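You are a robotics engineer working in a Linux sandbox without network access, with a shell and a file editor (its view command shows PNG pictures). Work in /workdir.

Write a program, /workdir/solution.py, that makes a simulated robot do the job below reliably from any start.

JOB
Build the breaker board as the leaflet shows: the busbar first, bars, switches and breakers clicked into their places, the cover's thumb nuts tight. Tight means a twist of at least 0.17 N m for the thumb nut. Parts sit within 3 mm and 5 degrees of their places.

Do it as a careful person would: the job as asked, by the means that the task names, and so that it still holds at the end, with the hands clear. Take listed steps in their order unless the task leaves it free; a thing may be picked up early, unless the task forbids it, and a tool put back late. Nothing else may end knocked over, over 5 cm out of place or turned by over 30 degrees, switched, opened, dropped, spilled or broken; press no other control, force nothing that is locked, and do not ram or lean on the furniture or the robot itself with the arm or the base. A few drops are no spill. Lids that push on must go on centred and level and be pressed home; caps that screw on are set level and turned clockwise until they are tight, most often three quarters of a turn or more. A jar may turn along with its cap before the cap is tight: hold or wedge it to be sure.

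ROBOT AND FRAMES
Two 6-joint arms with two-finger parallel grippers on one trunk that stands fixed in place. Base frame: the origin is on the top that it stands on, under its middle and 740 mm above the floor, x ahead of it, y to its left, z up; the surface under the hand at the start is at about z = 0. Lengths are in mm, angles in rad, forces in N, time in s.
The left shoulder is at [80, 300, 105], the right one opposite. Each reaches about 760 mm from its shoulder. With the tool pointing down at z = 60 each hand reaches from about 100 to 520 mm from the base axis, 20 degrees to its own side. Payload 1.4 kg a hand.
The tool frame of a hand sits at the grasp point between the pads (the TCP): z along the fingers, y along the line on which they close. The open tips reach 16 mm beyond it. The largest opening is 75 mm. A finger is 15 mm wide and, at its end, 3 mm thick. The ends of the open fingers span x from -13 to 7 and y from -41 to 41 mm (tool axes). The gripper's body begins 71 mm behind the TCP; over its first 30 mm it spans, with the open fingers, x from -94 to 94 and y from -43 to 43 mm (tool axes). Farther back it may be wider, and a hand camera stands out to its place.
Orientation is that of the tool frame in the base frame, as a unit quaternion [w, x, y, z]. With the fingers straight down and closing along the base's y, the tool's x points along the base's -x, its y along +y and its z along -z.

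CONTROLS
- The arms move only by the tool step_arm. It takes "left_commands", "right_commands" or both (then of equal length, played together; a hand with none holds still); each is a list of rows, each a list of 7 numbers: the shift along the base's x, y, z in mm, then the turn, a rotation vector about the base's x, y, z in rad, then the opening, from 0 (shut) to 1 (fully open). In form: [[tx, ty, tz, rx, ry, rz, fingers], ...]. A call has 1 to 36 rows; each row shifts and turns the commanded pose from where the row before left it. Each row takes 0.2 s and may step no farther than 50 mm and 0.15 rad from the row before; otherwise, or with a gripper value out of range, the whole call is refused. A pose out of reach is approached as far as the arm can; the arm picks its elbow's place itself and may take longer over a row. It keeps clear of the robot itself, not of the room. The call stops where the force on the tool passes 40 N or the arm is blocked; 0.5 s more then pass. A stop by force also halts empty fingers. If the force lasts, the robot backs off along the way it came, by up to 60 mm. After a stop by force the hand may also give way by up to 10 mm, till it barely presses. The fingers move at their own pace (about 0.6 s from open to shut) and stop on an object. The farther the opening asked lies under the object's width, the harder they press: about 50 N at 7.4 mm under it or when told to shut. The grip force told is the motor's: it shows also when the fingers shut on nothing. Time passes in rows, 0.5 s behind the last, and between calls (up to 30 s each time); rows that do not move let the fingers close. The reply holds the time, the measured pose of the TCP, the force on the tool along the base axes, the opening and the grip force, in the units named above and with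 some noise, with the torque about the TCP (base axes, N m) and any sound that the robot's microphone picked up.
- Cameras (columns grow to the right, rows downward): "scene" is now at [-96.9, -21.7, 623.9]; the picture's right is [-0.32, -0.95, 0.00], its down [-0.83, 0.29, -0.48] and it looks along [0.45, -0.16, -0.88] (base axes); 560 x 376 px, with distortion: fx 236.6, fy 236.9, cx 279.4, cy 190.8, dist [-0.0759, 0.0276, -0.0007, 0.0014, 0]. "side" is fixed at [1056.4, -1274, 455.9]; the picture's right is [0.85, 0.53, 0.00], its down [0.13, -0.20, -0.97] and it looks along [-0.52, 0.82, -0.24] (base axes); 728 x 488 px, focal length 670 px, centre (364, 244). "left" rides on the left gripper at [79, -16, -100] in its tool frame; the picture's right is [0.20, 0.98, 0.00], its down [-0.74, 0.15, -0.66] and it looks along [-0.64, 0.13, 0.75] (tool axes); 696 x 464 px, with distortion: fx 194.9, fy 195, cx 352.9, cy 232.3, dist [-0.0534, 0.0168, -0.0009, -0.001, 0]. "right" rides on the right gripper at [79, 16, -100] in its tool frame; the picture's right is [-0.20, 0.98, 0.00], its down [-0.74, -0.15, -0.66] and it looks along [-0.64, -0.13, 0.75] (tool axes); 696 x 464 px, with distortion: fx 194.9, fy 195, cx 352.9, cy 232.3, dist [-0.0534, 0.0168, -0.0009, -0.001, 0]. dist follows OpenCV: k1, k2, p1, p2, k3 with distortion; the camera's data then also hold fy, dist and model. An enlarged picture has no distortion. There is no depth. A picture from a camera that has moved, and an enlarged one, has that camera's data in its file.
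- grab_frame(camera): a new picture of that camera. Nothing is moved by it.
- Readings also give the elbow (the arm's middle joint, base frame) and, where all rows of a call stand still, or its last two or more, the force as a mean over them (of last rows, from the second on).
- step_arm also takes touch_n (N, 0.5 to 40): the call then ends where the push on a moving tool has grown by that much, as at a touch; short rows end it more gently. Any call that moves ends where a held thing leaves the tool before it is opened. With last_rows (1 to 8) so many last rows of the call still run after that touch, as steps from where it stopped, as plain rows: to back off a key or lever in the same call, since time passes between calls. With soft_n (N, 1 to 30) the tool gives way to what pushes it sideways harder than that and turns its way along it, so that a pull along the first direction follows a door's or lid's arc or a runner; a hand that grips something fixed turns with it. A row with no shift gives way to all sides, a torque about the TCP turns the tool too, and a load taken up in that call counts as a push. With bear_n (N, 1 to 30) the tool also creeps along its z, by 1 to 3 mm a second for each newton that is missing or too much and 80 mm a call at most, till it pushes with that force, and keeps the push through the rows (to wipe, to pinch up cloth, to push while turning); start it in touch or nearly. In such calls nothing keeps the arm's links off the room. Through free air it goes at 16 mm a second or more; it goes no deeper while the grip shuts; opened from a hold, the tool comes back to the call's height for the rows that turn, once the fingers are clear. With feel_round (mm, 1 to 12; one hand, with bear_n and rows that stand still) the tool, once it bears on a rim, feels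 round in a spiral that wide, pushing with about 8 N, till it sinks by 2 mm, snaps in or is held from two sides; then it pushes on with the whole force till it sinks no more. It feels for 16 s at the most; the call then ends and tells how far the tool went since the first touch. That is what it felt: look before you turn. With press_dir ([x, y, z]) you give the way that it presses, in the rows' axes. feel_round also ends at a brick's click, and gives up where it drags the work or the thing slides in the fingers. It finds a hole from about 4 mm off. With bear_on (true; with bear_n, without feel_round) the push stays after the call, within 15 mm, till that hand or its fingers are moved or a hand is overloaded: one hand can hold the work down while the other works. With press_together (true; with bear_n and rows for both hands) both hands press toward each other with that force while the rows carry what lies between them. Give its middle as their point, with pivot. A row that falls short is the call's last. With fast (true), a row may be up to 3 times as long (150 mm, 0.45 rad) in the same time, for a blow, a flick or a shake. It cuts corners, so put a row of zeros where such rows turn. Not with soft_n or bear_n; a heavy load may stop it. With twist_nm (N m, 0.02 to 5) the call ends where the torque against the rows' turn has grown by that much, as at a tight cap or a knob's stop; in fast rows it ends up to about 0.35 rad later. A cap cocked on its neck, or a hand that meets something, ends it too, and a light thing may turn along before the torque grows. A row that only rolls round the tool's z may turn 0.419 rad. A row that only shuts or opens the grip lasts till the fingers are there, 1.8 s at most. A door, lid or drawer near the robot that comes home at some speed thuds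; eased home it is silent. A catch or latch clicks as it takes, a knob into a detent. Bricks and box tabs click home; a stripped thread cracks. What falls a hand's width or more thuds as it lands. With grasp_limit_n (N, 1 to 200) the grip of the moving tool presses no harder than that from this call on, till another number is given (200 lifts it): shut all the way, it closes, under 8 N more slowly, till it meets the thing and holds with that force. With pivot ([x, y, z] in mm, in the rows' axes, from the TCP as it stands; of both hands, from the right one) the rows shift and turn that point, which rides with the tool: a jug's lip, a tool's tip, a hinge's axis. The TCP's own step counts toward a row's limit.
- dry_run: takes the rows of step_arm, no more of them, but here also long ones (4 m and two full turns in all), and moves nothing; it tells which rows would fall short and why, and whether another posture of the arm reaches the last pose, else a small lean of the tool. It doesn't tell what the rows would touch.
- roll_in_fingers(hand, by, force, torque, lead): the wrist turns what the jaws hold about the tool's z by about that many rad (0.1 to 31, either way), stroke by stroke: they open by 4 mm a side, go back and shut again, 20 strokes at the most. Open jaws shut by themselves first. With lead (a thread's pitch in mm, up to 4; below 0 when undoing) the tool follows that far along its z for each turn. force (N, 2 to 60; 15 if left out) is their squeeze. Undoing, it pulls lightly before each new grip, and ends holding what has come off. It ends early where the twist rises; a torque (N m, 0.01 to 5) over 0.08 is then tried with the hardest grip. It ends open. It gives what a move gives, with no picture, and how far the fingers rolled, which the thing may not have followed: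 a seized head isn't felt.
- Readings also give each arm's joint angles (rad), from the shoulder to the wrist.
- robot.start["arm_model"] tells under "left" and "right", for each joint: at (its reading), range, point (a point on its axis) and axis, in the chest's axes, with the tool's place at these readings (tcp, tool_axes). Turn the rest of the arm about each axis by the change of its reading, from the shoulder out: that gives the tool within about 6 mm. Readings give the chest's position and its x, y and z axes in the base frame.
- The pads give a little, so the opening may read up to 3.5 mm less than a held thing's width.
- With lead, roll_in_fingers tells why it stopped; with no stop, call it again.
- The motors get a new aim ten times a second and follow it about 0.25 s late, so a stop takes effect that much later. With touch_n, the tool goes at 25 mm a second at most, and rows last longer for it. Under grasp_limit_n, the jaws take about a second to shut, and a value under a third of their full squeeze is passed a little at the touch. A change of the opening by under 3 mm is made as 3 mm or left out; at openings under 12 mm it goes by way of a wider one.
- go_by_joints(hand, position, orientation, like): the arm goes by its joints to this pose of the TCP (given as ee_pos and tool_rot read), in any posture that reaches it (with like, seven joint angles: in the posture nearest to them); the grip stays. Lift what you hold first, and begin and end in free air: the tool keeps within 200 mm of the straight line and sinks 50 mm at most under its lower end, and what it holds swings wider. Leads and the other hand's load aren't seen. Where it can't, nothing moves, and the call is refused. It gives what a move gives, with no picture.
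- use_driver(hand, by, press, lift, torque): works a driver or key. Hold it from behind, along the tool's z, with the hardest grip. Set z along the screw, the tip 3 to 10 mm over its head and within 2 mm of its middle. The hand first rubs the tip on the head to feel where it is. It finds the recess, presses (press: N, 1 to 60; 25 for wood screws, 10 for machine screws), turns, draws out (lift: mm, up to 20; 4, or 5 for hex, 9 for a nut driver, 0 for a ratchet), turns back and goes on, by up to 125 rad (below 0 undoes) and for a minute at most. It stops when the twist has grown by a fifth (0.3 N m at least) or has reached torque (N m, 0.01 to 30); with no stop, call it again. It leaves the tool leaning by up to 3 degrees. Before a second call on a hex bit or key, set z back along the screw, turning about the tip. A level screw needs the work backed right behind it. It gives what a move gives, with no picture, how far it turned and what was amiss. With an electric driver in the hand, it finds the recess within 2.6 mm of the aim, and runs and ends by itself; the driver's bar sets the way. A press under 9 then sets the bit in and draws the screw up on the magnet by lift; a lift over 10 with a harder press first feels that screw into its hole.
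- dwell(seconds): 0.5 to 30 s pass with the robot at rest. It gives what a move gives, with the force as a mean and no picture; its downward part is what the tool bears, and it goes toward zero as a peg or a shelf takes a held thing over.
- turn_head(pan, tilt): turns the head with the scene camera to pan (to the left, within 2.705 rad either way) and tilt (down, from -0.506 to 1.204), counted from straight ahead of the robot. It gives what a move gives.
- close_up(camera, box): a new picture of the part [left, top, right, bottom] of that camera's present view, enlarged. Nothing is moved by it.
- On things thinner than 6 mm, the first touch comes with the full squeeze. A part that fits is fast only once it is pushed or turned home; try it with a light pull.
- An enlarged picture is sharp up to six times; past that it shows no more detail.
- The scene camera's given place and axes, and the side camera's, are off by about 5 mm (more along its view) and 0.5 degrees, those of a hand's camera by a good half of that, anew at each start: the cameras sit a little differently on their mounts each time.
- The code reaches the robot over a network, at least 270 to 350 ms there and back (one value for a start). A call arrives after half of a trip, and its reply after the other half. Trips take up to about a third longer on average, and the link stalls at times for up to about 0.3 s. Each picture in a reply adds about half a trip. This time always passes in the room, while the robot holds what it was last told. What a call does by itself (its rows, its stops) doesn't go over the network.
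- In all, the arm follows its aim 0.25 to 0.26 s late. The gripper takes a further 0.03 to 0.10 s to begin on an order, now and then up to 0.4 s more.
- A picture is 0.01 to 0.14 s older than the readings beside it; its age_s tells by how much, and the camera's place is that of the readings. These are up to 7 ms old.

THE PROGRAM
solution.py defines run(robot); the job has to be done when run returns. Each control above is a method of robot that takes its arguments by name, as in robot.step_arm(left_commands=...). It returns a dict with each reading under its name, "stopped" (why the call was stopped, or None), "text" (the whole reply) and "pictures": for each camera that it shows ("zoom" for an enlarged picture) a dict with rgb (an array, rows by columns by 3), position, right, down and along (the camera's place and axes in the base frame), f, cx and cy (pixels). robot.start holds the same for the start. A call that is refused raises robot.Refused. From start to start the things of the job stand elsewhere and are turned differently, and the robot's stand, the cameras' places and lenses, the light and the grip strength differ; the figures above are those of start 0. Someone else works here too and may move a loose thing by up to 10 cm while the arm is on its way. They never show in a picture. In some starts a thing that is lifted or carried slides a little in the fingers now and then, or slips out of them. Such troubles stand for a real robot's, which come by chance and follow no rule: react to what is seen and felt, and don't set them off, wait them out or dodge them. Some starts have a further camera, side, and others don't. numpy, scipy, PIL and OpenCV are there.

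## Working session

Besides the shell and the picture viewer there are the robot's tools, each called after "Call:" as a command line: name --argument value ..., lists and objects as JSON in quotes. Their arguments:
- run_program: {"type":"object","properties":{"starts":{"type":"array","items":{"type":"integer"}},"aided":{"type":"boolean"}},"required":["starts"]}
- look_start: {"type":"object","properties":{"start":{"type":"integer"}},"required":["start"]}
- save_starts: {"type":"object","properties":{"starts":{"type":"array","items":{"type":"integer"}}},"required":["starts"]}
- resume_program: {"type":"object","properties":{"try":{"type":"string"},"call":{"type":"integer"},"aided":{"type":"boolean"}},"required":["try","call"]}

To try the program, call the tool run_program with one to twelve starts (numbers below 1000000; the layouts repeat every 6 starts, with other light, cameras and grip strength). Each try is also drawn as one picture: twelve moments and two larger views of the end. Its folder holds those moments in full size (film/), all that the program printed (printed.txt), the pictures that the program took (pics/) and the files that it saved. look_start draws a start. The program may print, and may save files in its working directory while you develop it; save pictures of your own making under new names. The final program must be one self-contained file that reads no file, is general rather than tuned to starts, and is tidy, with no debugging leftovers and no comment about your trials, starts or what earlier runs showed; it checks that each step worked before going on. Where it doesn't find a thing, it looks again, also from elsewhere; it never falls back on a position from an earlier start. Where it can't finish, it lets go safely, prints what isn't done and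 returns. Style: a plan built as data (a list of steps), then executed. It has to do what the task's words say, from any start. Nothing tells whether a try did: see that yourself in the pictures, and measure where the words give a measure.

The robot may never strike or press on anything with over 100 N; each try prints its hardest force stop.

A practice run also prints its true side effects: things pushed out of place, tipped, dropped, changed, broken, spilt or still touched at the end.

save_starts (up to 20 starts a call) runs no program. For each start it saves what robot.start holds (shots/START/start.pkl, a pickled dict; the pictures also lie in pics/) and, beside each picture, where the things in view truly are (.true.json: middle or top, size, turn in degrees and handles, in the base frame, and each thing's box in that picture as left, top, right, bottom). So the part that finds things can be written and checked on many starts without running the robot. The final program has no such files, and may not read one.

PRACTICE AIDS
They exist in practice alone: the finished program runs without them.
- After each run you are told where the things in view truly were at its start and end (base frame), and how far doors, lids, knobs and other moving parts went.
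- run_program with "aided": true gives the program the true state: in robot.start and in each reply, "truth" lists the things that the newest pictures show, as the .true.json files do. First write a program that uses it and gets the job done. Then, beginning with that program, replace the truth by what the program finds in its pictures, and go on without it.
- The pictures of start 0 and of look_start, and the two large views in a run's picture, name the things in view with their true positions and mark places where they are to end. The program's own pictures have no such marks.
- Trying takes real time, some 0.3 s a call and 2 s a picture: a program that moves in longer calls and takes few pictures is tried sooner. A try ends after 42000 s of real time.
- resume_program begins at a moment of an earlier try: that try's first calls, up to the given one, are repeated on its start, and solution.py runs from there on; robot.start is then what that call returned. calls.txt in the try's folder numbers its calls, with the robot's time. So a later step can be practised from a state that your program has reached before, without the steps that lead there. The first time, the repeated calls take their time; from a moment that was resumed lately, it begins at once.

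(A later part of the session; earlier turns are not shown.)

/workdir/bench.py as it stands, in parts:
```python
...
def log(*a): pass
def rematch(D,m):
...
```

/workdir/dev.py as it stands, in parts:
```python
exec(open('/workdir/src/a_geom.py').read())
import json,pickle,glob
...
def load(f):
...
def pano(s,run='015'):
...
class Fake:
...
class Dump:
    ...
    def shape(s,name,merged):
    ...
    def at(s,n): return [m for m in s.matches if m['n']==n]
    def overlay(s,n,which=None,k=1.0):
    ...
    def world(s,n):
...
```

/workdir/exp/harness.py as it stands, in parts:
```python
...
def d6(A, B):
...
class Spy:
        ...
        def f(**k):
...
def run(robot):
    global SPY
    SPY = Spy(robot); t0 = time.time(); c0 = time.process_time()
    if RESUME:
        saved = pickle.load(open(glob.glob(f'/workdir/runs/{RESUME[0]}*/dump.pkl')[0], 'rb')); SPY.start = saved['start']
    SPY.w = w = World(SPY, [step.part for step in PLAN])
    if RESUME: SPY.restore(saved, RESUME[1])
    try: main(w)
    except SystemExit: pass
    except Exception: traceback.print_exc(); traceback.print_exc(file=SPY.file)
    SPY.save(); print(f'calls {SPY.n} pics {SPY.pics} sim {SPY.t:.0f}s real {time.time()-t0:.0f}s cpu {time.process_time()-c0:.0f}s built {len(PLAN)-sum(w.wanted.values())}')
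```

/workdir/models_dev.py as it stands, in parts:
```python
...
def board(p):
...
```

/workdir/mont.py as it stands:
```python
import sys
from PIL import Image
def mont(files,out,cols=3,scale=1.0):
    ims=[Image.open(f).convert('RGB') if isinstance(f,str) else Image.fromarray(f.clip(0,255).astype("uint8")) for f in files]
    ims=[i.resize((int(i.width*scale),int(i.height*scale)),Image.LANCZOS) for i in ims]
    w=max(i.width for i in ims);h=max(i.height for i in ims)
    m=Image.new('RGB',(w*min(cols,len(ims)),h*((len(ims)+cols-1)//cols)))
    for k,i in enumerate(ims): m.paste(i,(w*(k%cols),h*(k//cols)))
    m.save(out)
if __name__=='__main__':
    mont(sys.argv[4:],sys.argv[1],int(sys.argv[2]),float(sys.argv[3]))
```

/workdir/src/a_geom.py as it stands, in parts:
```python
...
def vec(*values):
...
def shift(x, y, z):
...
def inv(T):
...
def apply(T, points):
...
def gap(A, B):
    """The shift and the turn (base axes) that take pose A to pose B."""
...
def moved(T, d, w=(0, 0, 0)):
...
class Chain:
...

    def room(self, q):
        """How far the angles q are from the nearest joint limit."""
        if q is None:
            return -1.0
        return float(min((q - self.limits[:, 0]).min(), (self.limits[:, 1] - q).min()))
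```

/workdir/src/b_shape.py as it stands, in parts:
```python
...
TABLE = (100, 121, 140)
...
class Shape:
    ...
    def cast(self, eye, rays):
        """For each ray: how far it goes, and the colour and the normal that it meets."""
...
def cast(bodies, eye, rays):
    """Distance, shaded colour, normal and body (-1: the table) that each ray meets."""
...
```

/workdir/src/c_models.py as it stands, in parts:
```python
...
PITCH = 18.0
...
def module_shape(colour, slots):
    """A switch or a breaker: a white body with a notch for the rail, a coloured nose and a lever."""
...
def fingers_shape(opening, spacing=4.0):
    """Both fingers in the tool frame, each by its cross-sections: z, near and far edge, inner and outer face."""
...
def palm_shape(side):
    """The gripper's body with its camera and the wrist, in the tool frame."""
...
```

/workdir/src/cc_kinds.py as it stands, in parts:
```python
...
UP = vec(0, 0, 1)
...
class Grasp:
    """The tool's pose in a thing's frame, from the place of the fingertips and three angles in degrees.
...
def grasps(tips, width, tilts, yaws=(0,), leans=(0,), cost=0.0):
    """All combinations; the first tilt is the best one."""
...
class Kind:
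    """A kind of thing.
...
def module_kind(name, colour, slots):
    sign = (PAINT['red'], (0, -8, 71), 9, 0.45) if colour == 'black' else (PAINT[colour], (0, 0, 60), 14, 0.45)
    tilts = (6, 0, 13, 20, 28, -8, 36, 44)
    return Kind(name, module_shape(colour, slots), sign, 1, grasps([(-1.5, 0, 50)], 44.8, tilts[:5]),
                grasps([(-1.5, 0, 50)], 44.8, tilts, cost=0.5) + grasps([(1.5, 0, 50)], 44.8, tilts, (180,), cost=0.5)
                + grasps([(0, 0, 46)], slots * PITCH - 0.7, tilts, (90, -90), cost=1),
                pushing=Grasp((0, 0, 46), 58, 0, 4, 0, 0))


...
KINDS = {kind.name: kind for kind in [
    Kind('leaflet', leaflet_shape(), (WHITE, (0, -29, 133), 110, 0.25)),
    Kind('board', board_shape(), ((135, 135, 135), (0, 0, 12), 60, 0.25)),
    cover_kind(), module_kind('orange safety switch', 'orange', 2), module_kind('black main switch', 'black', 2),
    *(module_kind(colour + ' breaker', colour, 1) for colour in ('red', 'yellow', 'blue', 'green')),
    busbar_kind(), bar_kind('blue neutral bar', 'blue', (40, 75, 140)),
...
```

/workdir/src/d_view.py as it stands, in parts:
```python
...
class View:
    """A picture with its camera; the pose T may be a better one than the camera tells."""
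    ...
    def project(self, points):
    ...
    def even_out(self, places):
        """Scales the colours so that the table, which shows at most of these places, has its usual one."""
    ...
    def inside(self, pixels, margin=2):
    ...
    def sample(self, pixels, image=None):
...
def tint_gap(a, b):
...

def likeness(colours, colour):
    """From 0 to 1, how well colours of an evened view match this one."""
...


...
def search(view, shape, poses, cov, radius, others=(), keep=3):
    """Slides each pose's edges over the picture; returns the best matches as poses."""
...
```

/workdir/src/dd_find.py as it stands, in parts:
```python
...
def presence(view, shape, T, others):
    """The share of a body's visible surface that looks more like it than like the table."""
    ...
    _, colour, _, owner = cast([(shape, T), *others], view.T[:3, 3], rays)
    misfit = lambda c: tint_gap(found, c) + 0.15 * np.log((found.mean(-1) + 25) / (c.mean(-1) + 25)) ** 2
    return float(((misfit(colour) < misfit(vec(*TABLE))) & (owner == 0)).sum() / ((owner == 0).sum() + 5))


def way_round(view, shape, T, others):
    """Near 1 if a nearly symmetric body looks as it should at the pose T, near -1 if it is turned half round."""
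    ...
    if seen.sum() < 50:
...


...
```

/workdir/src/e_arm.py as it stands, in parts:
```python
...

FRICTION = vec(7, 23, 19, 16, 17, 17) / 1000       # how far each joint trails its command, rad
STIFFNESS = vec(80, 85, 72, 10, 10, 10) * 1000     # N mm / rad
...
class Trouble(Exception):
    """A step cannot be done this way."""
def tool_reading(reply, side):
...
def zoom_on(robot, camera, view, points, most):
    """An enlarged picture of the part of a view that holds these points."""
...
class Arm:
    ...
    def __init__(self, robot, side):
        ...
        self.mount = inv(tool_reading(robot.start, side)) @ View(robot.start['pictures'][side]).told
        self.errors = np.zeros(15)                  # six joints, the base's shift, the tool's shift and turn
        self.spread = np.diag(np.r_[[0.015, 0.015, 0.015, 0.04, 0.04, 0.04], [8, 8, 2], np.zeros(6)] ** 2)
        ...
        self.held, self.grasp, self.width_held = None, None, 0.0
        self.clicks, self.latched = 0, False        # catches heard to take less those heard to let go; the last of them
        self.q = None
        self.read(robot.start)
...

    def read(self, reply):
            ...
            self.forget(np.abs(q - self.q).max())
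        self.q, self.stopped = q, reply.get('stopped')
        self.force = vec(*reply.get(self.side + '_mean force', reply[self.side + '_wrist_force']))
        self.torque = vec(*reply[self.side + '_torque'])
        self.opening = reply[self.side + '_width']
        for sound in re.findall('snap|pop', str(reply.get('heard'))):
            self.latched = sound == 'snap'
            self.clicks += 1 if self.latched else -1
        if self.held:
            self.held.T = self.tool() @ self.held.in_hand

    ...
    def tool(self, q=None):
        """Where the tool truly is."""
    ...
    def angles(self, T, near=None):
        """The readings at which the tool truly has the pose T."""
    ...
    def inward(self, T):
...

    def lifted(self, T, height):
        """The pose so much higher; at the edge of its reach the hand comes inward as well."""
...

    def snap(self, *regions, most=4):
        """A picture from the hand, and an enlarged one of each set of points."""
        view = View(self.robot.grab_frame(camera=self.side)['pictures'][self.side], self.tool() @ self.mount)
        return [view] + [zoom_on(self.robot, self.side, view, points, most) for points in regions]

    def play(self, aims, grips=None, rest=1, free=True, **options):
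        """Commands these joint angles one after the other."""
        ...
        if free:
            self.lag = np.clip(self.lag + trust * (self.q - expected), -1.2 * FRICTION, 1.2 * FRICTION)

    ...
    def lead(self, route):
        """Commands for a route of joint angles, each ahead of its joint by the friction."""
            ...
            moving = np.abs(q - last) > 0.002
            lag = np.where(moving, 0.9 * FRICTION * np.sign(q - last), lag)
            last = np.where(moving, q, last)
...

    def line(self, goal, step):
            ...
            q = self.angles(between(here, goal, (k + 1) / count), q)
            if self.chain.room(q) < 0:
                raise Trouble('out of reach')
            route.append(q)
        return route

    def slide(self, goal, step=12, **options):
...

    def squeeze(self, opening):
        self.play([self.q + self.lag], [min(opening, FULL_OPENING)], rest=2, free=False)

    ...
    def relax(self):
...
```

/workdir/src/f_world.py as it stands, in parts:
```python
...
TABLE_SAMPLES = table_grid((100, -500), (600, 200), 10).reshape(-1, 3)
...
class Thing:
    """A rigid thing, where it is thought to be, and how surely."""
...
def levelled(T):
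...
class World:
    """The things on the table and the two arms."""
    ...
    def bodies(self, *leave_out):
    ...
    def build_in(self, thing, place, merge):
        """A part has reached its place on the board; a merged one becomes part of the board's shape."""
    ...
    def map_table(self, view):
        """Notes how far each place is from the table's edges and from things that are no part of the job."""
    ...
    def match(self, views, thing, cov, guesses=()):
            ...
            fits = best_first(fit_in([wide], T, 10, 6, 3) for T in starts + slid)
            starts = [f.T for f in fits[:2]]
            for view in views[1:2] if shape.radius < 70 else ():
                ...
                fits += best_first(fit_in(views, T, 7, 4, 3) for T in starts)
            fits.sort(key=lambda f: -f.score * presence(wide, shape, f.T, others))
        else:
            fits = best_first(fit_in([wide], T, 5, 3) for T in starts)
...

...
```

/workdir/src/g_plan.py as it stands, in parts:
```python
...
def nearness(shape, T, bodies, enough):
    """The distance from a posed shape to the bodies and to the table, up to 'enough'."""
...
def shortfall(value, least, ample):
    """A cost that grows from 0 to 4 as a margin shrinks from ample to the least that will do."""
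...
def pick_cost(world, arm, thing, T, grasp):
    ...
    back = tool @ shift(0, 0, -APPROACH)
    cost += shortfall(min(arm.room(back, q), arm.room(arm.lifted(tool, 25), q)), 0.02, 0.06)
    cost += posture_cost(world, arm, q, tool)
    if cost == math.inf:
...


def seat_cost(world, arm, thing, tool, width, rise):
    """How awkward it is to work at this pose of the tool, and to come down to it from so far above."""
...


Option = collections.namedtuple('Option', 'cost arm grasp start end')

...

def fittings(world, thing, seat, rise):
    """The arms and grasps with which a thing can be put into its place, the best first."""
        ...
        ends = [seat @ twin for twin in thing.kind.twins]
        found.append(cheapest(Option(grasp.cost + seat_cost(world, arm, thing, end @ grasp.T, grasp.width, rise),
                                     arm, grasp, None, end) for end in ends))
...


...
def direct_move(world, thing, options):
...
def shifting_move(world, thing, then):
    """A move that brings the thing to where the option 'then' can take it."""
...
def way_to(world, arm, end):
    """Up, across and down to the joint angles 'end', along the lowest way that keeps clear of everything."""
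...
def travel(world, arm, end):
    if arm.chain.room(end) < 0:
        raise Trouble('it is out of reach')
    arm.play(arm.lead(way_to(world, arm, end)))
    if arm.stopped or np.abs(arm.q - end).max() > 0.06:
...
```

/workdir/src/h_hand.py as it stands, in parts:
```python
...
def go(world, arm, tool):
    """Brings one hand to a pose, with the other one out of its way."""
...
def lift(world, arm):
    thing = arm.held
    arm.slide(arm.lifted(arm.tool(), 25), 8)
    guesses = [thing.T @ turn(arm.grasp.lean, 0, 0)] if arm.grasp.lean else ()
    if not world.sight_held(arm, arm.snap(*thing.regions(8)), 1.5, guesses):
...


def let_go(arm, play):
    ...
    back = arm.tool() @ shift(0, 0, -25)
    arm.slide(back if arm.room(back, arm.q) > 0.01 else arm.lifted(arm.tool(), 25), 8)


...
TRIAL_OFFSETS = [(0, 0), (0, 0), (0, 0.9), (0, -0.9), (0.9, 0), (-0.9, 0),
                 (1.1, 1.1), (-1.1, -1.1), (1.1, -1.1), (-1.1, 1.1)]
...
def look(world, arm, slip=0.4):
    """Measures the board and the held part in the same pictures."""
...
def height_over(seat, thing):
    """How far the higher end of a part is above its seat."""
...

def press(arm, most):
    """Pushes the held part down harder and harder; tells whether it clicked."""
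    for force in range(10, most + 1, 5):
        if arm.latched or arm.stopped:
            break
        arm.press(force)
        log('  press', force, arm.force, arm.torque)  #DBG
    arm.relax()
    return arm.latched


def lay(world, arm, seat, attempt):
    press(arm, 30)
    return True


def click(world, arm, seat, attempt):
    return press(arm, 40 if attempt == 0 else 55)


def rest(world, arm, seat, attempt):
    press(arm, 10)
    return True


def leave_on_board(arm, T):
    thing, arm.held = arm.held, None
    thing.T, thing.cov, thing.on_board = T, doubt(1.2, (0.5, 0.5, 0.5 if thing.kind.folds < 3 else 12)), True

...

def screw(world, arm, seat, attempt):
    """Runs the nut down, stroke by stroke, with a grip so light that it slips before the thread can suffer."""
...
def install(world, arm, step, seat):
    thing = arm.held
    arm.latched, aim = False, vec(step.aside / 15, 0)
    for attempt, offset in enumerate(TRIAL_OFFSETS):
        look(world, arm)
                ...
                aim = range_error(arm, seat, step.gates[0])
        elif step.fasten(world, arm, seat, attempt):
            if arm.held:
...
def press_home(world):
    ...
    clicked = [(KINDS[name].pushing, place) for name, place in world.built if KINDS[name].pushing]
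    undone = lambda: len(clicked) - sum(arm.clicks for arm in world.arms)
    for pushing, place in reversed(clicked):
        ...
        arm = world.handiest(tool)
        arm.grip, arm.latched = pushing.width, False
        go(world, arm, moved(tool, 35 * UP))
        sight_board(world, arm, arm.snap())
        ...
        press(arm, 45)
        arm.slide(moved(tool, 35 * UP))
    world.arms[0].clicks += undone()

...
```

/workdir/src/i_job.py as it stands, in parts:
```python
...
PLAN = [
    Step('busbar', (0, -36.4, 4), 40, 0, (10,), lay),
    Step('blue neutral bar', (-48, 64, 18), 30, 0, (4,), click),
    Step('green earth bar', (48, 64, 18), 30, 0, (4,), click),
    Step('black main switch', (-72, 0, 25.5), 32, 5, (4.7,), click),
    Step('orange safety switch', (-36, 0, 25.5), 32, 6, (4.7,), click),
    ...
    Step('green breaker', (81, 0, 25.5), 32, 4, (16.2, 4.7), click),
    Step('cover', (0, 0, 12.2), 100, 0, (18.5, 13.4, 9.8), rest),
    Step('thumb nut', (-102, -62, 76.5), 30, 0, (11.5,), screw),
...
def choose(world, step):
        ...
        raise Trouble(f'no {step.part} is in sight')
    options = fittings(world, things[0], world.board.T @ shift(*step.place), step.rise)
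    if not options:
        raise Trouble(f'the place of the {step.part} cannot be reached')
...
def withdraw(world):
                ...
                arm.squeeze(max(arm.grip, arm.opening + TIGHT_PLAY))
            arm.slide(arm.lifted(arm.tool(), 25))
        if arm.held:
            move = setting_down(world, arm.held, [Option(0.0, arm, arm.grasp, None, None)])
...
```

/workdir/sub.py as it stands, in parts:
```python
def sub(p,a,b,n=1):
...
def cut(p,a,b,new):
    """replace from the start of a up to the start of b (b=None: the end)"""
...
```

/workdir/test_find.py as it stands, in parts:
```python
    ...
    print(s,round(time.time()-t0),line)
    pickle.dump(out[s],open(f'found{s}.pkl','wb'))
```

View /workdir/pics/t.png

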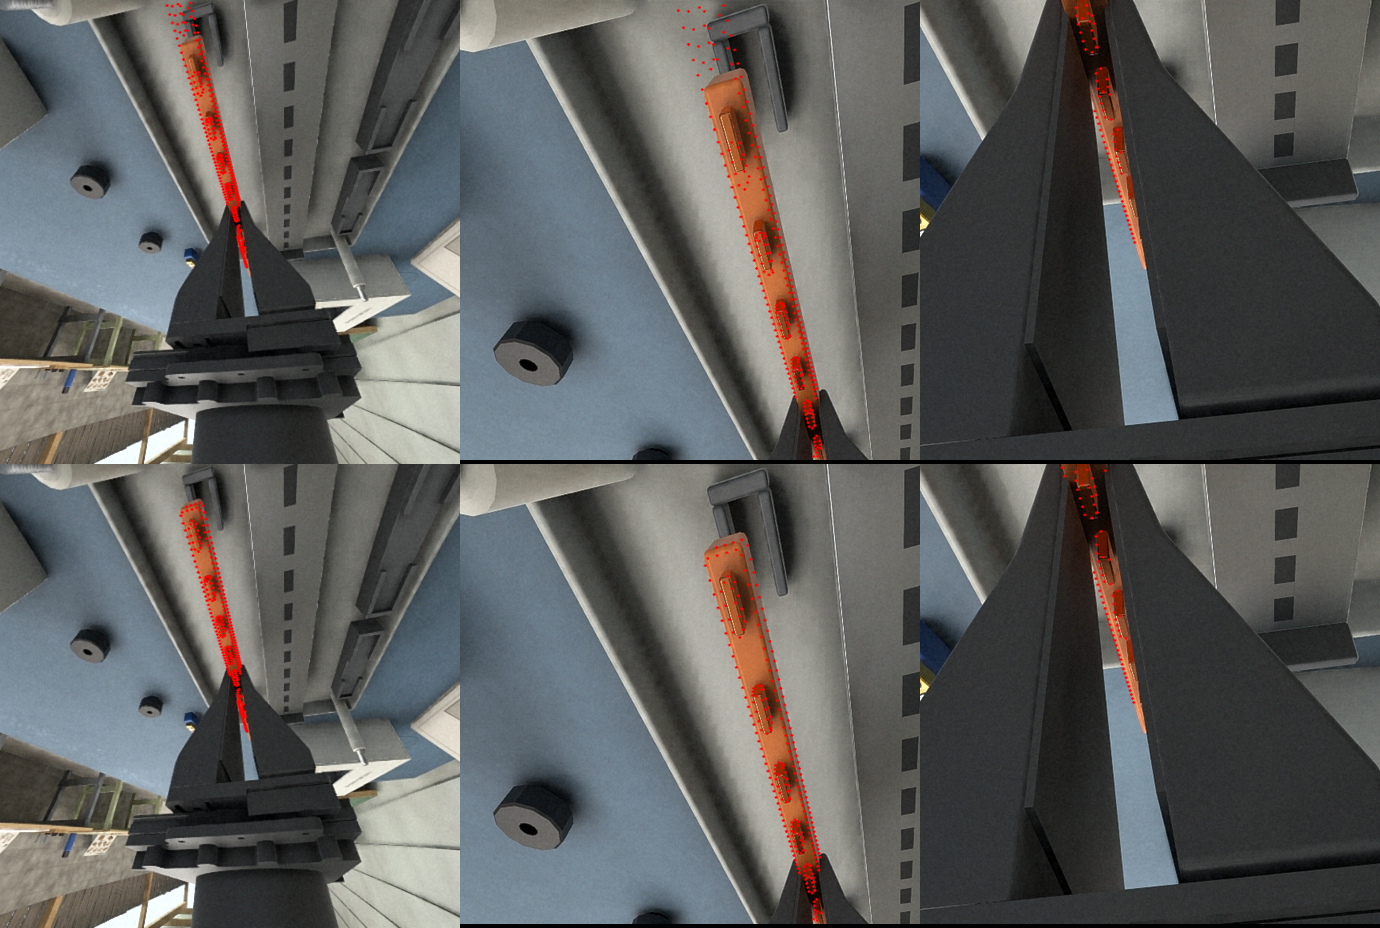

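```bash
cd /workdir && python3 - <<'E'
from sub import *
sub('dd_find.py',"def way_round",'''def discord(view, shape, poses, others):
    """For each of a body's poses, the share of the picture thereabouts that would look otherwise than it does."""
    eye = view.T[:3, 3]
    points = np.vstack([apply(T, shape.skin[::len(shape.skin) // 500 + 1]) for T in poses])
    points = points[view.inside(view.project(points))]
    if not len(points):
        return np.zeros(len(poses))
    found, rays = view.sample(view.project(points)[None])[0], points - eye
    rays /= np.linalg.norm(rays, axis=1, keepdims=True)
    expected = (cast([(shape, T), *others], eye, rays)[1] for T in poses)
    return vec(*(np.minimum(1, colour_gap(found, colours) / 0.35 ** 2).mean() for colours in expected))


def way_round''')
sub('dd_find.py',"""    misfit = lambda c: tint_gap(found, c) + 0.15 * np.log((found.mean(-1) + 25) / (c.mean(-1) + 25)) ** 2
    return float(((misfit(colour) < misfit(vec(*TABLE))) & (owner == 0)).sum() / ((owner == 0).sum() + 5))""",
"""    alike = colour_gap(found, colour) < colour_gap(found, vec(*TABLE))
    return float((alike & (owner == 0)).sum() / ((owner == 0).sum() + 5))""")
sub('d_view.py',"def likeness",'''def colour_gap(a, b):
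    return tint_gap(a, b) + 0.15 * np.log((a.mean(-1) + 25) / (b.mean(-1) + 25)) ** 2


def likeness''')
sub('f_world.py',"""            fits.sort(key=lambda f: -f.score * presence(wide, shape, f.T, others))
""","""            if len(fits) > 1:
                misses = [np.concatenate(gap(thing.T, f.T)) for f in fits]
                doubts = 4 * discord(wide, shape, [f.T for f in fits], others)
                doubts += [miss @ np.linalg.solve(cov, miss) / 120 for miss in misses]
                fits = [fits[np.argmax(np.exp(-doubts) * [f.score for f in fits])]]
""")
sub('f_world.py',"starts = [f.T for f in fits[:2]]","starts = [thing.T] + [f.T for f in fits[:2]]")
# friction
sub('e_arm.py',"vec(7, 23, 19, 16, 17, 17)","vec(4, 22, 16, 13, 14, 14)")
sub('e_arm.py',"-1.2 * FRICTION, 1.2 * FRICTION","-1.6 * FRICTION, 1.6 * FRICTION")
sub('e_arm.py',"lag = np.where(moving, 0.9 * FRICTION * np.sign(q - last), lag)","lag = np.where(moving, FRICTION * np.sign(q - last), lag)")
# elbow room
cut('a_geom.py',"    def room(self, q):",None,'''    def room(self, q):
        """How far the angles q are from the nearest joint limit; a nearly straight elbow has little left to give."""
        if q is None:
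            return -1.0
        low, high = q - self.limits[:, 0], self.limits[:, 1] - q
        return float(min(low.min(), high.min(), 0.4 * low[2] ** 2))
''')
cut('e_arm.py',"    def lifted","    def play",'''    def lifted(self, T, height, near=None):
        """The pose so much higher; at the edge of its reach the tool leans outward as well."""
        axis = np.cross(UP, self.inward(T))
        poses = (moved(T, height * UP, axis * lean) for lean in np.arange(0, 0.5, 0.035))
        return next((P for P in poses if self.room(P, near) > 0.025), T)

    def snap(self, *regions, most=4):
        """A picture from the hand once it has come to rest, and an enlarged one of each set of points."""
        for _ in range(5):
            view = View(self.robot.grab_frame(camera=self.side)['pictures'][self.side], self.tool() @ self.mount)
            eye = (inv(self.reading) @ view.told)[:3, 3]
            self.eyes.append(eye)
            if np.linalg.norm(eye - np.median(self.eyes, axis=0)) < 1.1:
                break
            self.squeeze(self.grip)
        view.T = self.tool() @ self.mount
        return [view] + [zoom_on(self.robot, self.side, view, points, most) for points in regions]

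''')
sub('e_arm.py',"view = View(self.robot.grab_frame(camera=self.side)['pictures'][self.side], self.tool() @ self.mount)\n            eye","view = View(self.robot.grab_frame(camera=self.side)['pictures'][self.side])\n            eye")
sub('e_arm.py',"        self.q, self.stopped = q, reply.get('stopped')\n","        self.q, self.reading, self.stopped = q, tool_reading(reply, self.side), reply.get('stopped')\n")
sub('e_arm.py',"        self.errors = np.zeros(15) ","        self.eyes = []                              # where the camera was told to be, in the tool's frame as read\n        self.errors = np.zeros(15) ")
sub('e_arm.py',"        self.clicks, self.latched = 0, False        # catches heard to take less those heard to let go; the last of them\n","        self.heard = collections.Counter()          # 'snap' as a catch takes, 'pop' as one lets go\n")
cut('e_arm.py',"        for sound in re.findall","        if self.held:\n            self.held.T","        self.heard.update(re.findall('snap|pop', str(reply.get('heard'))))\n")
sub('e_arm.py',"""            if self.chain.room(q) < 0:
                raise Trouble('out of reach')
            route.append(q)
        return route
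""","""            if self.chain.room(q) < -0.03:
                raise Trouble('the hand does not reach there')
            route.append(q)
        return route
""")
sub('e_arm.py',"""            raise Trouble('out of reach')
        hover""","""            raise Trouble('the hand does not reach there')
        hover""")
sub('e_arm.py',"    def squeeze","""    def rise(self, height):
        self.slide(self.lifted(self.tool(), height, self.q), 8)

    def squeeze""")
cut('g_plan.py',"    arm.play(arm.lead(way_to",None,'''    arm.play(arm.lead(way_to(world, arm, end)), rest=3)
    d, w = gap(arm.tool(), arm.tool(end))
    if arm.stopped or np.linalg.norm(d) > 25 or np.linalg.norm(w) > 0.12:
        raise Trouble('the arm was stopped on its way')
''')
sub('g_plan.py',"raise Trouble('it is out of reach')","raise Trouble('the hand does not reach there')")
sub('g_plan.py',"    cost += shortfall(min(arm.room(back, q), arm.room(arm.lifted(tool, 25), q)), 0.02, 0.06)\n","    cost += shortfall(arm.room(back, q), 0.02, 0.06)\n")
cut('g_plan.py',"def seat_cost","Option =",'''def seat_cost(world, arm, thing, tool, width, approach):
    """How awkward it is to work at this pose of the tool, and to come to it from so far away."""
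    q, above = arm.angles(tool), moved(tool, approach)
    cost = shortfall(arm.chain.room(q), 0.06, 0.25)
    if cost < math.inf:
        cost += shortfall(arm.room(above, q), 0.03, 0.1)
    if cost < math.inf:
        others = world.bodies(thing)
        cost += shortfall(nearness(palm_shape(arm.side), tool, others, 18), 6, 18)
        cost += shortfall(nearness(fingers_shape(round(width + 8)), tool, others, 0.5), 0, 0.5)
    return cost


''')
sub('g_plan.py',"def fittings(world, thing, seat, rise):","def fittings(world, thing, seat, approach):")
sub('g_plan.py',"grasp.width, rise),","grasp.width, approach),")
sub('i_job.py',"    options = fittings(world, things[0], world.board.T @ shift(*step.place), step.rise)\n","    approach = world.board.T[:3, :3] @ (2 * step.aside, 0, step.rise)\n    options = fittings(world, things[0], world.board.T @ shift(*step.place), approach)\n")
sub('i_job.py',"30, 0, (4,), click","30, 0, (5.5,), click",0)
sub('i_job.py',"            arm.slide(arm.lifted(arm.tool(), 25))\n","            arm.rise(25)\n")
# module grasps: the near edge of the fingers keeps off the neighbour
sub('cc_kinds.py',"    return Kind(name, module_shape(colour, slots), sign, 1, grasps([(-1.5, 0, 50)], 44.8, tilts[:5]),\n","""    off_neighbour = lambda tilt: max(-1.5, 9.8 - slots * PITCH / 2 + 16 * math.tan(math.radians(tilt)))
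    fitting = [Grasp((off_neighbour(tilt), 0, 50), 44.8, 0, tilt, 0, abs(tilt - 4) / 4)
               for tilt in (4, -3, 10, 15, 20, 28) if off_neighbour(tilt) < 5.5]
    return Kind(name, module_shape(colour, slots), sign, 1, fitting,
""")
# hand
sub('h_hand.py',"    arm.slide(arm.lifted(arm.tool(), 25), 8)\n    guesses","    arm.rise(25)\n    guesses")
sub('h_hand.py',"    arm.slide(back if arm.room(back, arm.q) > 0.01 else arm.lifted(arm.tool(), 25), 8)","    arm.slide(back if arm.room(back, arm.q) > 0.02 else arm.lifted(arm.tool(), 25, arm.q), 8)")
cut('h_hand.py',"def press(arm","def leave_on_board",'''def press(arm, most):
    """Pushes the held part down harder and harder, till a click is heard."""
    snaps = arm.heard['snap']
    for force in range(10, most + 1, 5):
        arm.press(force)
        log('  press', force, arm.force, arm.torque)  #DBG
        if arm.heard['snap'] > snaps or arm.stopped:
            break
    arm.relax()


def lay(world, arm, seat, snaps):
    press(arm, 25 if arm.held.kind.name == 'busbar' else 10)
    look(world, arm)
    log('  laid', d6(seat, arm.held.T), height_over(seat, arm.held))  #DBG
    return height_over(seat, arm.held) < 5


def click(world, arm, seat, snaps):
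    if arm.heard['snap'] == snaps:
        press(arm, 45)
    else:
        arm.relax()
    return arm.heard['snap'] > snaps


''')
sub('i_job.py',"(18.5, 13.4, 9.8), rest)","(18.5, 13.4, 9.8), lay)")
sub('h_hand.py',"def screw(world, arm, seat, attempt):","def screw(world, arm, seat, snaps):")
sub('h_hand.py',"""    arm.latched, aim = False, vec(step.aside / 15, 0)
    for attempt, offset in enumerate(TRIAL_OFFSETS):""","""    snaps, aim = arm.heard['snap'], vec(step.aside / 15, 0)
    for offset in TRIAL_OFFSETS:""")
sub('h_hand.py',"step.fasten(world, arm, seat, attempt)","step.fasten(world, arm, seat, snaps)")
sub('h_hand.py',"sum(arm.clicks for arm in world.arms)","sum(arm.heard['snap'] - arm.heard['pop'] for arm in world.arms)")
sub('h_hand.py',"""        arm.grip, arm.latched = pushing.width, False
        go(world, arm, moved(tool, 35 * UP))""","""        arm.grip = pushing.width
        go(world, arm, arm.lifted(tool, 35))""")
sub('h_hand.py',"""        arm.slide(moved(tool, 35 * UP))
    world.arms[0].clicks += undone()""","""        arm.rise(35)
    world.arms[0].heard['snap'] += undone()""")
E
python3 - <<'E'
exec(open('/workdir/bench.py').read().split("if __name__")[0])
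D=Dump('028_start38'); m=D.at(36)[1]; f=rematch(D,m); print('new',f.score,d6(m['prior'],f.T))
E
(OMP_NUM_THREADS=1 python3 bench.py 028 30 38 36 40 > o1.txt & OMP_NUM_THREADS=1 python3 bench.py 028 31 32 34 41 > o2.txt; wait); cat o1.txt o2.txt | sed 's/array//g; s/  */ /g'
```

```text
new 0.34322423196826 [ 0.9 -0.1 -0.7 -0.5 -0.8  0.2]
30 122 matches 72 s
38 91 matches 55 s
36 24 matches 16 s
40 43 matches 25 s
31 74 matches 43 s
32 97 matches 54 s
34 801 cover 3 old None new (0.19, ([-7. , -7.8, -2. ]))
34 103 matches 64 s
41 119 green earth bar 2 old None new (0.3, ([7.2, 4.6, 7. ]))
41 96 matches 52 s
```

```bash
cd /workdir && ./lg 028 34 795 818 | cut -c1-130|tail -9; ./lg 028 34 914 917| tail -3; ./lg 028 34 1062 1069 | tail -5; ./lg 028 36 125 143 'find|travel' | grep -v "truth [^g]" | tail -9;  grep -h "MOVE cover" runs/028_start*/log.txt | sed 's/  */ /g'; python3 - <<'E'
exec(open('/workdir/dev.py').read())
D=Dump('028_start34'); ims=D.overlay(801,[0],0.66)+D.overlay(917,[0],0.66)+D.overlay(1069,[0],0.66)
D=Dump('028_start36'); ims+=D.overlay(143,[0,1],0.66)
mont(ims,'/workdir/pics/t.png',3)
E
```

```text
[797] STEP 11 cover t=1243 
[797] MOVE cover [675.4 -339.2] right cost 9.2 tip [-3. -48. 68.] tilt 42 lean 0 w 14 [490. -440.] 
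[797] travel right [611. -342. 113.] height 0 spare 0.0 margins [3. 13.] 
[801] match cover [(0.19, 1661)] [-7.9 -8.1 -1.7 0.4 2. -0. ] 
[801] TROUBLE the cover is not where it was 
[803] travel right [217. -615. 121.] height 0 spare 1 margins [22 22] 
[815] STEP 11 cover t=1261 
[815] MOVE cover [592.5 -370.9] right cost 4.3 tip [-3. -48. 68.] tilt 30 lean 0 w 14 direct 
[815] travel right [535. -381. 120.] height 145 spare 1 margins [22. 18.] 
[914] travel right [280. -91. 67.] height 145 spare 0.8 margins [10. 14.] 
[917] match thumb nut [] [] 
[917] TROUBLE the thumb nut is not where it was 
[1066] match board [(0.29, 357)] [-0.1 -0.5 -0.5 0.2 0.3 0.1] 
[1066] match thumb nut [(0.6, 250)] [3.9 -0.8 -2.2 0.1 4.5 -0. ] 
[1069] match cover [(0.69, 242)] [0.7 2. 0.4 -0.1 -0.1 0. ] 
[1069] match board [(0.19, 188)] [-1.1 0. -0.4 0.1 -0. 0.1] 
[1069] TROUBLE the board is not seen from the hand 
[127] match green earth bar [(0.4, 602)] [-2.7 2.9 0.6 -0.4 0.2 0.4] 
[127] match cover [(0.76, 368)] [1.4 6.6 -0.3 0.7 -0.1 -0.2] 
[130] match green earth bar [(0.44, 831)] [1.7 -0.2 1. -0.4 -0.1 0.1] 
[139] at grasp [1.2 -0.9 1.5 -0.6 0.3 0. ] [-2. -0.5 -0.7] 
[140] truth green earth bar [594.0, -421.0, 12.0] -33.0 {'tilt': 14, 'foot_top_z': [1.0, 22.0]} 
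[141] truth green earth bar [592.0, -421.0, 37.0] -34.0 {'tilt': 13, 'foot_top_z': [27.0, 48.0]} 
[143] truth green earth bar [591.0, -421.0, 36.0] -34.0 {'tilt': 13, 'foot_top_z': [25.0, 46.0]} 
[143] match green earth bar [(0.15, 481)] [-0.1 -2.5 2.2 1.1 1.8 -1.7] 
[143] TROUBLE the green earth bar does not sit well in the fingers 
[1482] MOVE cover [ 652.6 -304.5] right cost 7.6 tip [ -3. -48. 68.] tilt 36 lean 0 w 14 [ 520. -410.]
[1530] MOVE cover [ 488.3 -409.1] right cost 3.5 tip [ -3. -48. 68.] tilt 30 lean 0 w 14 direct
[670] MOVE cover [ 641.1 -345.2] right cost 3.0 tip [ -3. -48. 68.] tilt 30 lean 0 w 14 direct
[757] MOVE cover [ 681. -321.1] right cost 7.5 tip [ -3. -48. 68.] tilt 36 lean 0 w 14 [ 490. -470.]
[772] MOVE cover [ 681. -321.1] right cost 10.5 tip [ -3. -48. 68.] tilt 36 lean 0 w 14 [ 490. -470.]
[802] MOVE cover [ 491.9 -471.3] right cost 1.7 tip [ -3. -48. 68.] tilt 24 lean 0 w 14 direct
[797] MOVE cover [ 675.4 -339.2] right cost 9.2 tip [ -3. -48. 68.] tilt 42 lean 0 w 14 [ 490. -440.]
[815] MOVE cover [ 592.5 -370.9] right cost 4.3 tip [ -3. -48. 68.] tilt 30 lean 0 w 14 direct
[1306] MOVE cover [ 625.8 -347.9] right cost 3.0 tip [ -3. -48. 68.] tilt 30 lean 0 w 14 direct
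[739] MOVE cover [ 670.2 -321.9] right cost 7.6 tip [ -3. -48. 68.] tilt 36 lean 0 w 14 [ 520. -410.]
[777] MOVE cover [ 522.4 -411.6] right cost 2.2 tip [ -3. -48. 68.] tilt 24 lean 0 w 14 direct
[924] MOVE cover [ 690.3 -299.6] right cost 18.2 tip [-24. -48. 68.] tilt 48 lean 0 w 14 [ 520. -410.]
[942] MOVE cover [ 690.4 -299.6] right cost 21.1 tip [-24. -48. 68.] tilt 48 lean 0 w 14 [ 520. -410.]
[957] MOVE cover [ 690.3 -299.5] right cost 24.2 tip [-24. -48. 68.] tilt 48 lean 0 w 14 [ 520. -410.]
```

View /workdir/pics/t.png

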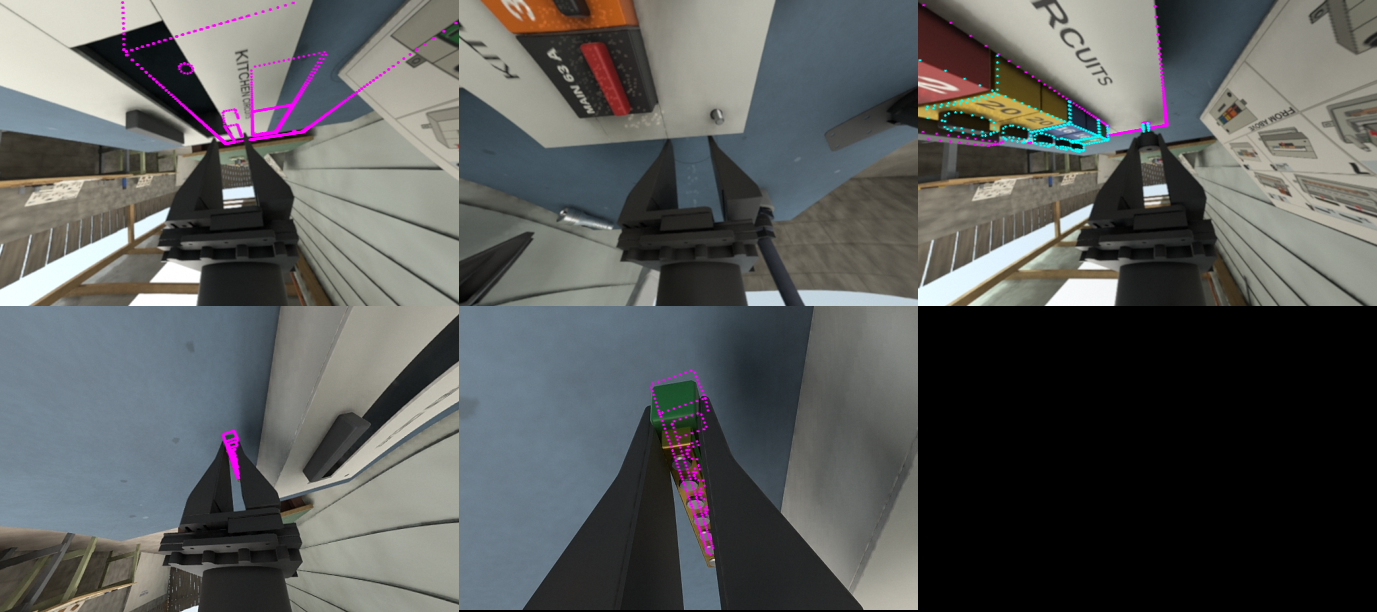

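```bash
cd /workdir && python3 - <<'E'
import glob,re,collections,numpy as np
S=collections.defaultdict(list)
for f in glob.glob('runs/028_start*/log.txt'):
    for l in open(f):
        m=re.search(r'match (\w+ ?\w*).*?\[\((\d\.\d+), (\d+)\)',l)
        if m: S[m[1].strip()].append(float(m[2]))
for k,v in S.items(): print(k,len(v),np.sort(v)[:4],np.percentile(v,[2,10,50]).round(2))
E
cat > test_plan.py <<'E'
exec(open('dev.py').read())
import time,sys
def desc(o):
    if o is None: return 'NONE'
    G=o.grasp.T; tip=apply(G,(0,0,16)).round(); return f'{o.arm.side[0]} c{o.cost:.1f} tip {tip} tilt {np.degrees(np.arccos(-G[2,2])):.0f} lean {np.degrees(o.grasp.lean):.0f} w{o.grasp.width:.0f}'
only=[a for a in sys.argv[1:] if not a.isdigit()]
for s in map(int,[a for a in sys.argv[1:] if a.isdigit()]):
    w=World(Fake(s),[st.part for st in PLAN]); F=pickle.load(open(f'found{s}.pkl','rb'))
    for n,T in F: (w.fixed if n in('leaflet','board') else w.loose).append(Thing(KINDS[n],levelled(T),4,1))
    w.board=w.fixed[1]; v=pano(s); v.even_out(TABLE_SAMPLES); w.map_table(v)
    print('layout',s%6); fits=[]
    for st in PLAN:
        n,p=st.part,st.place; t0=time.time(); t=[t for t in w.loose if t.kind.name==n][0]
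        if not only or any(o in n for o in only):
            opts=fittings(w,t,w.board.T@shift(*p),w.board.T[:3,:3]@(2*st.aside,0,st.rise)); fits.append(round(opts[0].cost,1) if opts else None)
            if opts:
                d=direct_move(w,t,opts); line=f' {n[:8]} {t.T[:2,3].round()}: '+desc(d); c=d.cost-opts[0].cost if d else 99
                if c>5:
                    m=shifting_move(w,t,opts[0]); line+=' | shift '+desc(m)+(f' to {m.end[:2,3]}' if m else ''); c=min(c,m.cost if m else 99)
                if c>5 or only: print(re.sub(r'\s+',' ',line),f'{time.time()-t0:.0f}s',flush=True)
        w.build_in(t,p,n.endswith(('switch','breaker')))
    print(' fits',fits)
E
(OMP_NUM_THREADS=1 python3 test_plan.py 12 13 14 > o1.txt & OMP_NUM_THREADS=1 python3 test_plan.py 15 16 17 > o2.txt; wait); cat o1.txt o2.txt
```

```text
board 1020 [0.19 0.24 0.25 0.26] [0.3  0.41 0.6 ]
busbar 99 [0.27 0.27 0.27 0.27] [0.27 0.29 0.33]
blue neutral 216 [0.   0.26 0.26 0.26] [0.26 0.3  0.32]
green earth 271 [0.06 0.08 0.09 0.09] [0.15 0.3  0.35]
black main 143 [0.52 0.53 0.55 0.56] [0.56 0.57 0.67]
green breaker 148 [0.44 0.49 0.53 0.54] [0.54 0.56 0.64]
orange safety 93 [0.46 0.51 0.51 0.51] [0.51 0.54 0.61]
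red breaker 132 [0.34 0.36 0.41 0.42] [0.42 0.47 0.58]
blue breaker 235 [0.25 0.3  0.34 0.35] [0.38 0.45 0.56]
yellow breaker 266 [0.26 0.39 0.39 0.4 ] [0.43 0.47 0.57]
cover 208 [0.19 0.5  0.52 0.53] [0.54 0.63 0.74]
thumb nut 137 [0.45 0.56 0.57 0.57] [0.57 0.59 0.68]
layout 0
 thumb nu [ 355. -280.]: r c6.0 tip [0. 0. 6.] tilt 28 lean 0 w24 | shift r c6.1 tip [0. 0. 6.] tilt 28 lean 0 w24 to [ 370. -350.] 2s
 fits [0.0, 0.0, 0.0, 0.0, 0.0, 0.0, 0.0, 0.0, 0.1, 1.5, 1.5, 3.7, 0.0, 3.0]
layout 1
 fits [0.0, 0.0, 0.0, 0.0, 0.0, 0.0, 0.0, 0.0, 0.0, 0.0, 0.0, 1.5, 0.0, 2.7]
layout 2
 cover [ 674. -311.]: NONE | shift r c7.1 tip [ -3. -48. 68.] tilt 42 lean 0 w14 to [ 520. -410.] 0s
 fits [0.0, 0.0, 0.0, 0.0, 0.0, 0.0, 0.6, 1.5, 1.5, 1.5, 2.8, 3.3, 0.0, 4.5]
layout 3
 cover [ 688. -302.]: NONE | shift r c12.8 tip [ -3. -48. 68.] tilt 48 lean 0 w14 to [ 520. -410.] 1s
 fits [0.0, 0.0, 0.0, 0.0, 0.0, 0.0, 0.0, 0.0, 1.2, 1.5, 1.5, 3.0, 0.0, 3.0]
layout 4
 green ea [ 554. -382.]: NONE | shift r c8.7 tip [-3. 0. 7.] tilt 17 lean 12 w12 to [ 520. -410.] 1s
 cover [ 661. -314.]: NONE | shift r c5.6 tip [ -3. -48. 68.] tilt 36 lean 0 w14 to [ 520. -410.] 0s
 thumb nu [ 292. -223.]: r c5.7 tip [0. 0. 6.] tilt 22 lean 0 w24 | shift r c5.8 tip [0. 0. 6.] tilt 22 lean 0 w24 to [ 280. -260.] 2s
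 fits [0.0, 0.0, 0.0, 0.0, 0.0, 0.0, 0.0, 0.0, 1.3, 1.5, 1.5, 3.8, 0.0, 3.0]
layout 5
 green ea [ 594. -462.]: NONE | shift r c9.9 tip [-26. 0. 7.] tilt 17 lean 12 w12 to [ 490. -470.] 2s
 cover [ 669. -374.]: NONE | shift r c7.0 tip [ -3. -48. 68.] tilt 42 lean 0 w14 to [ 520. -410.] 0s
 fits [0.0, 0.0, 0.0, 0.0, 0.0, 0.0, 0.0, 0.0, 1.2, 1.5, 1.5, 3.0, 0.0, 3.0]
```

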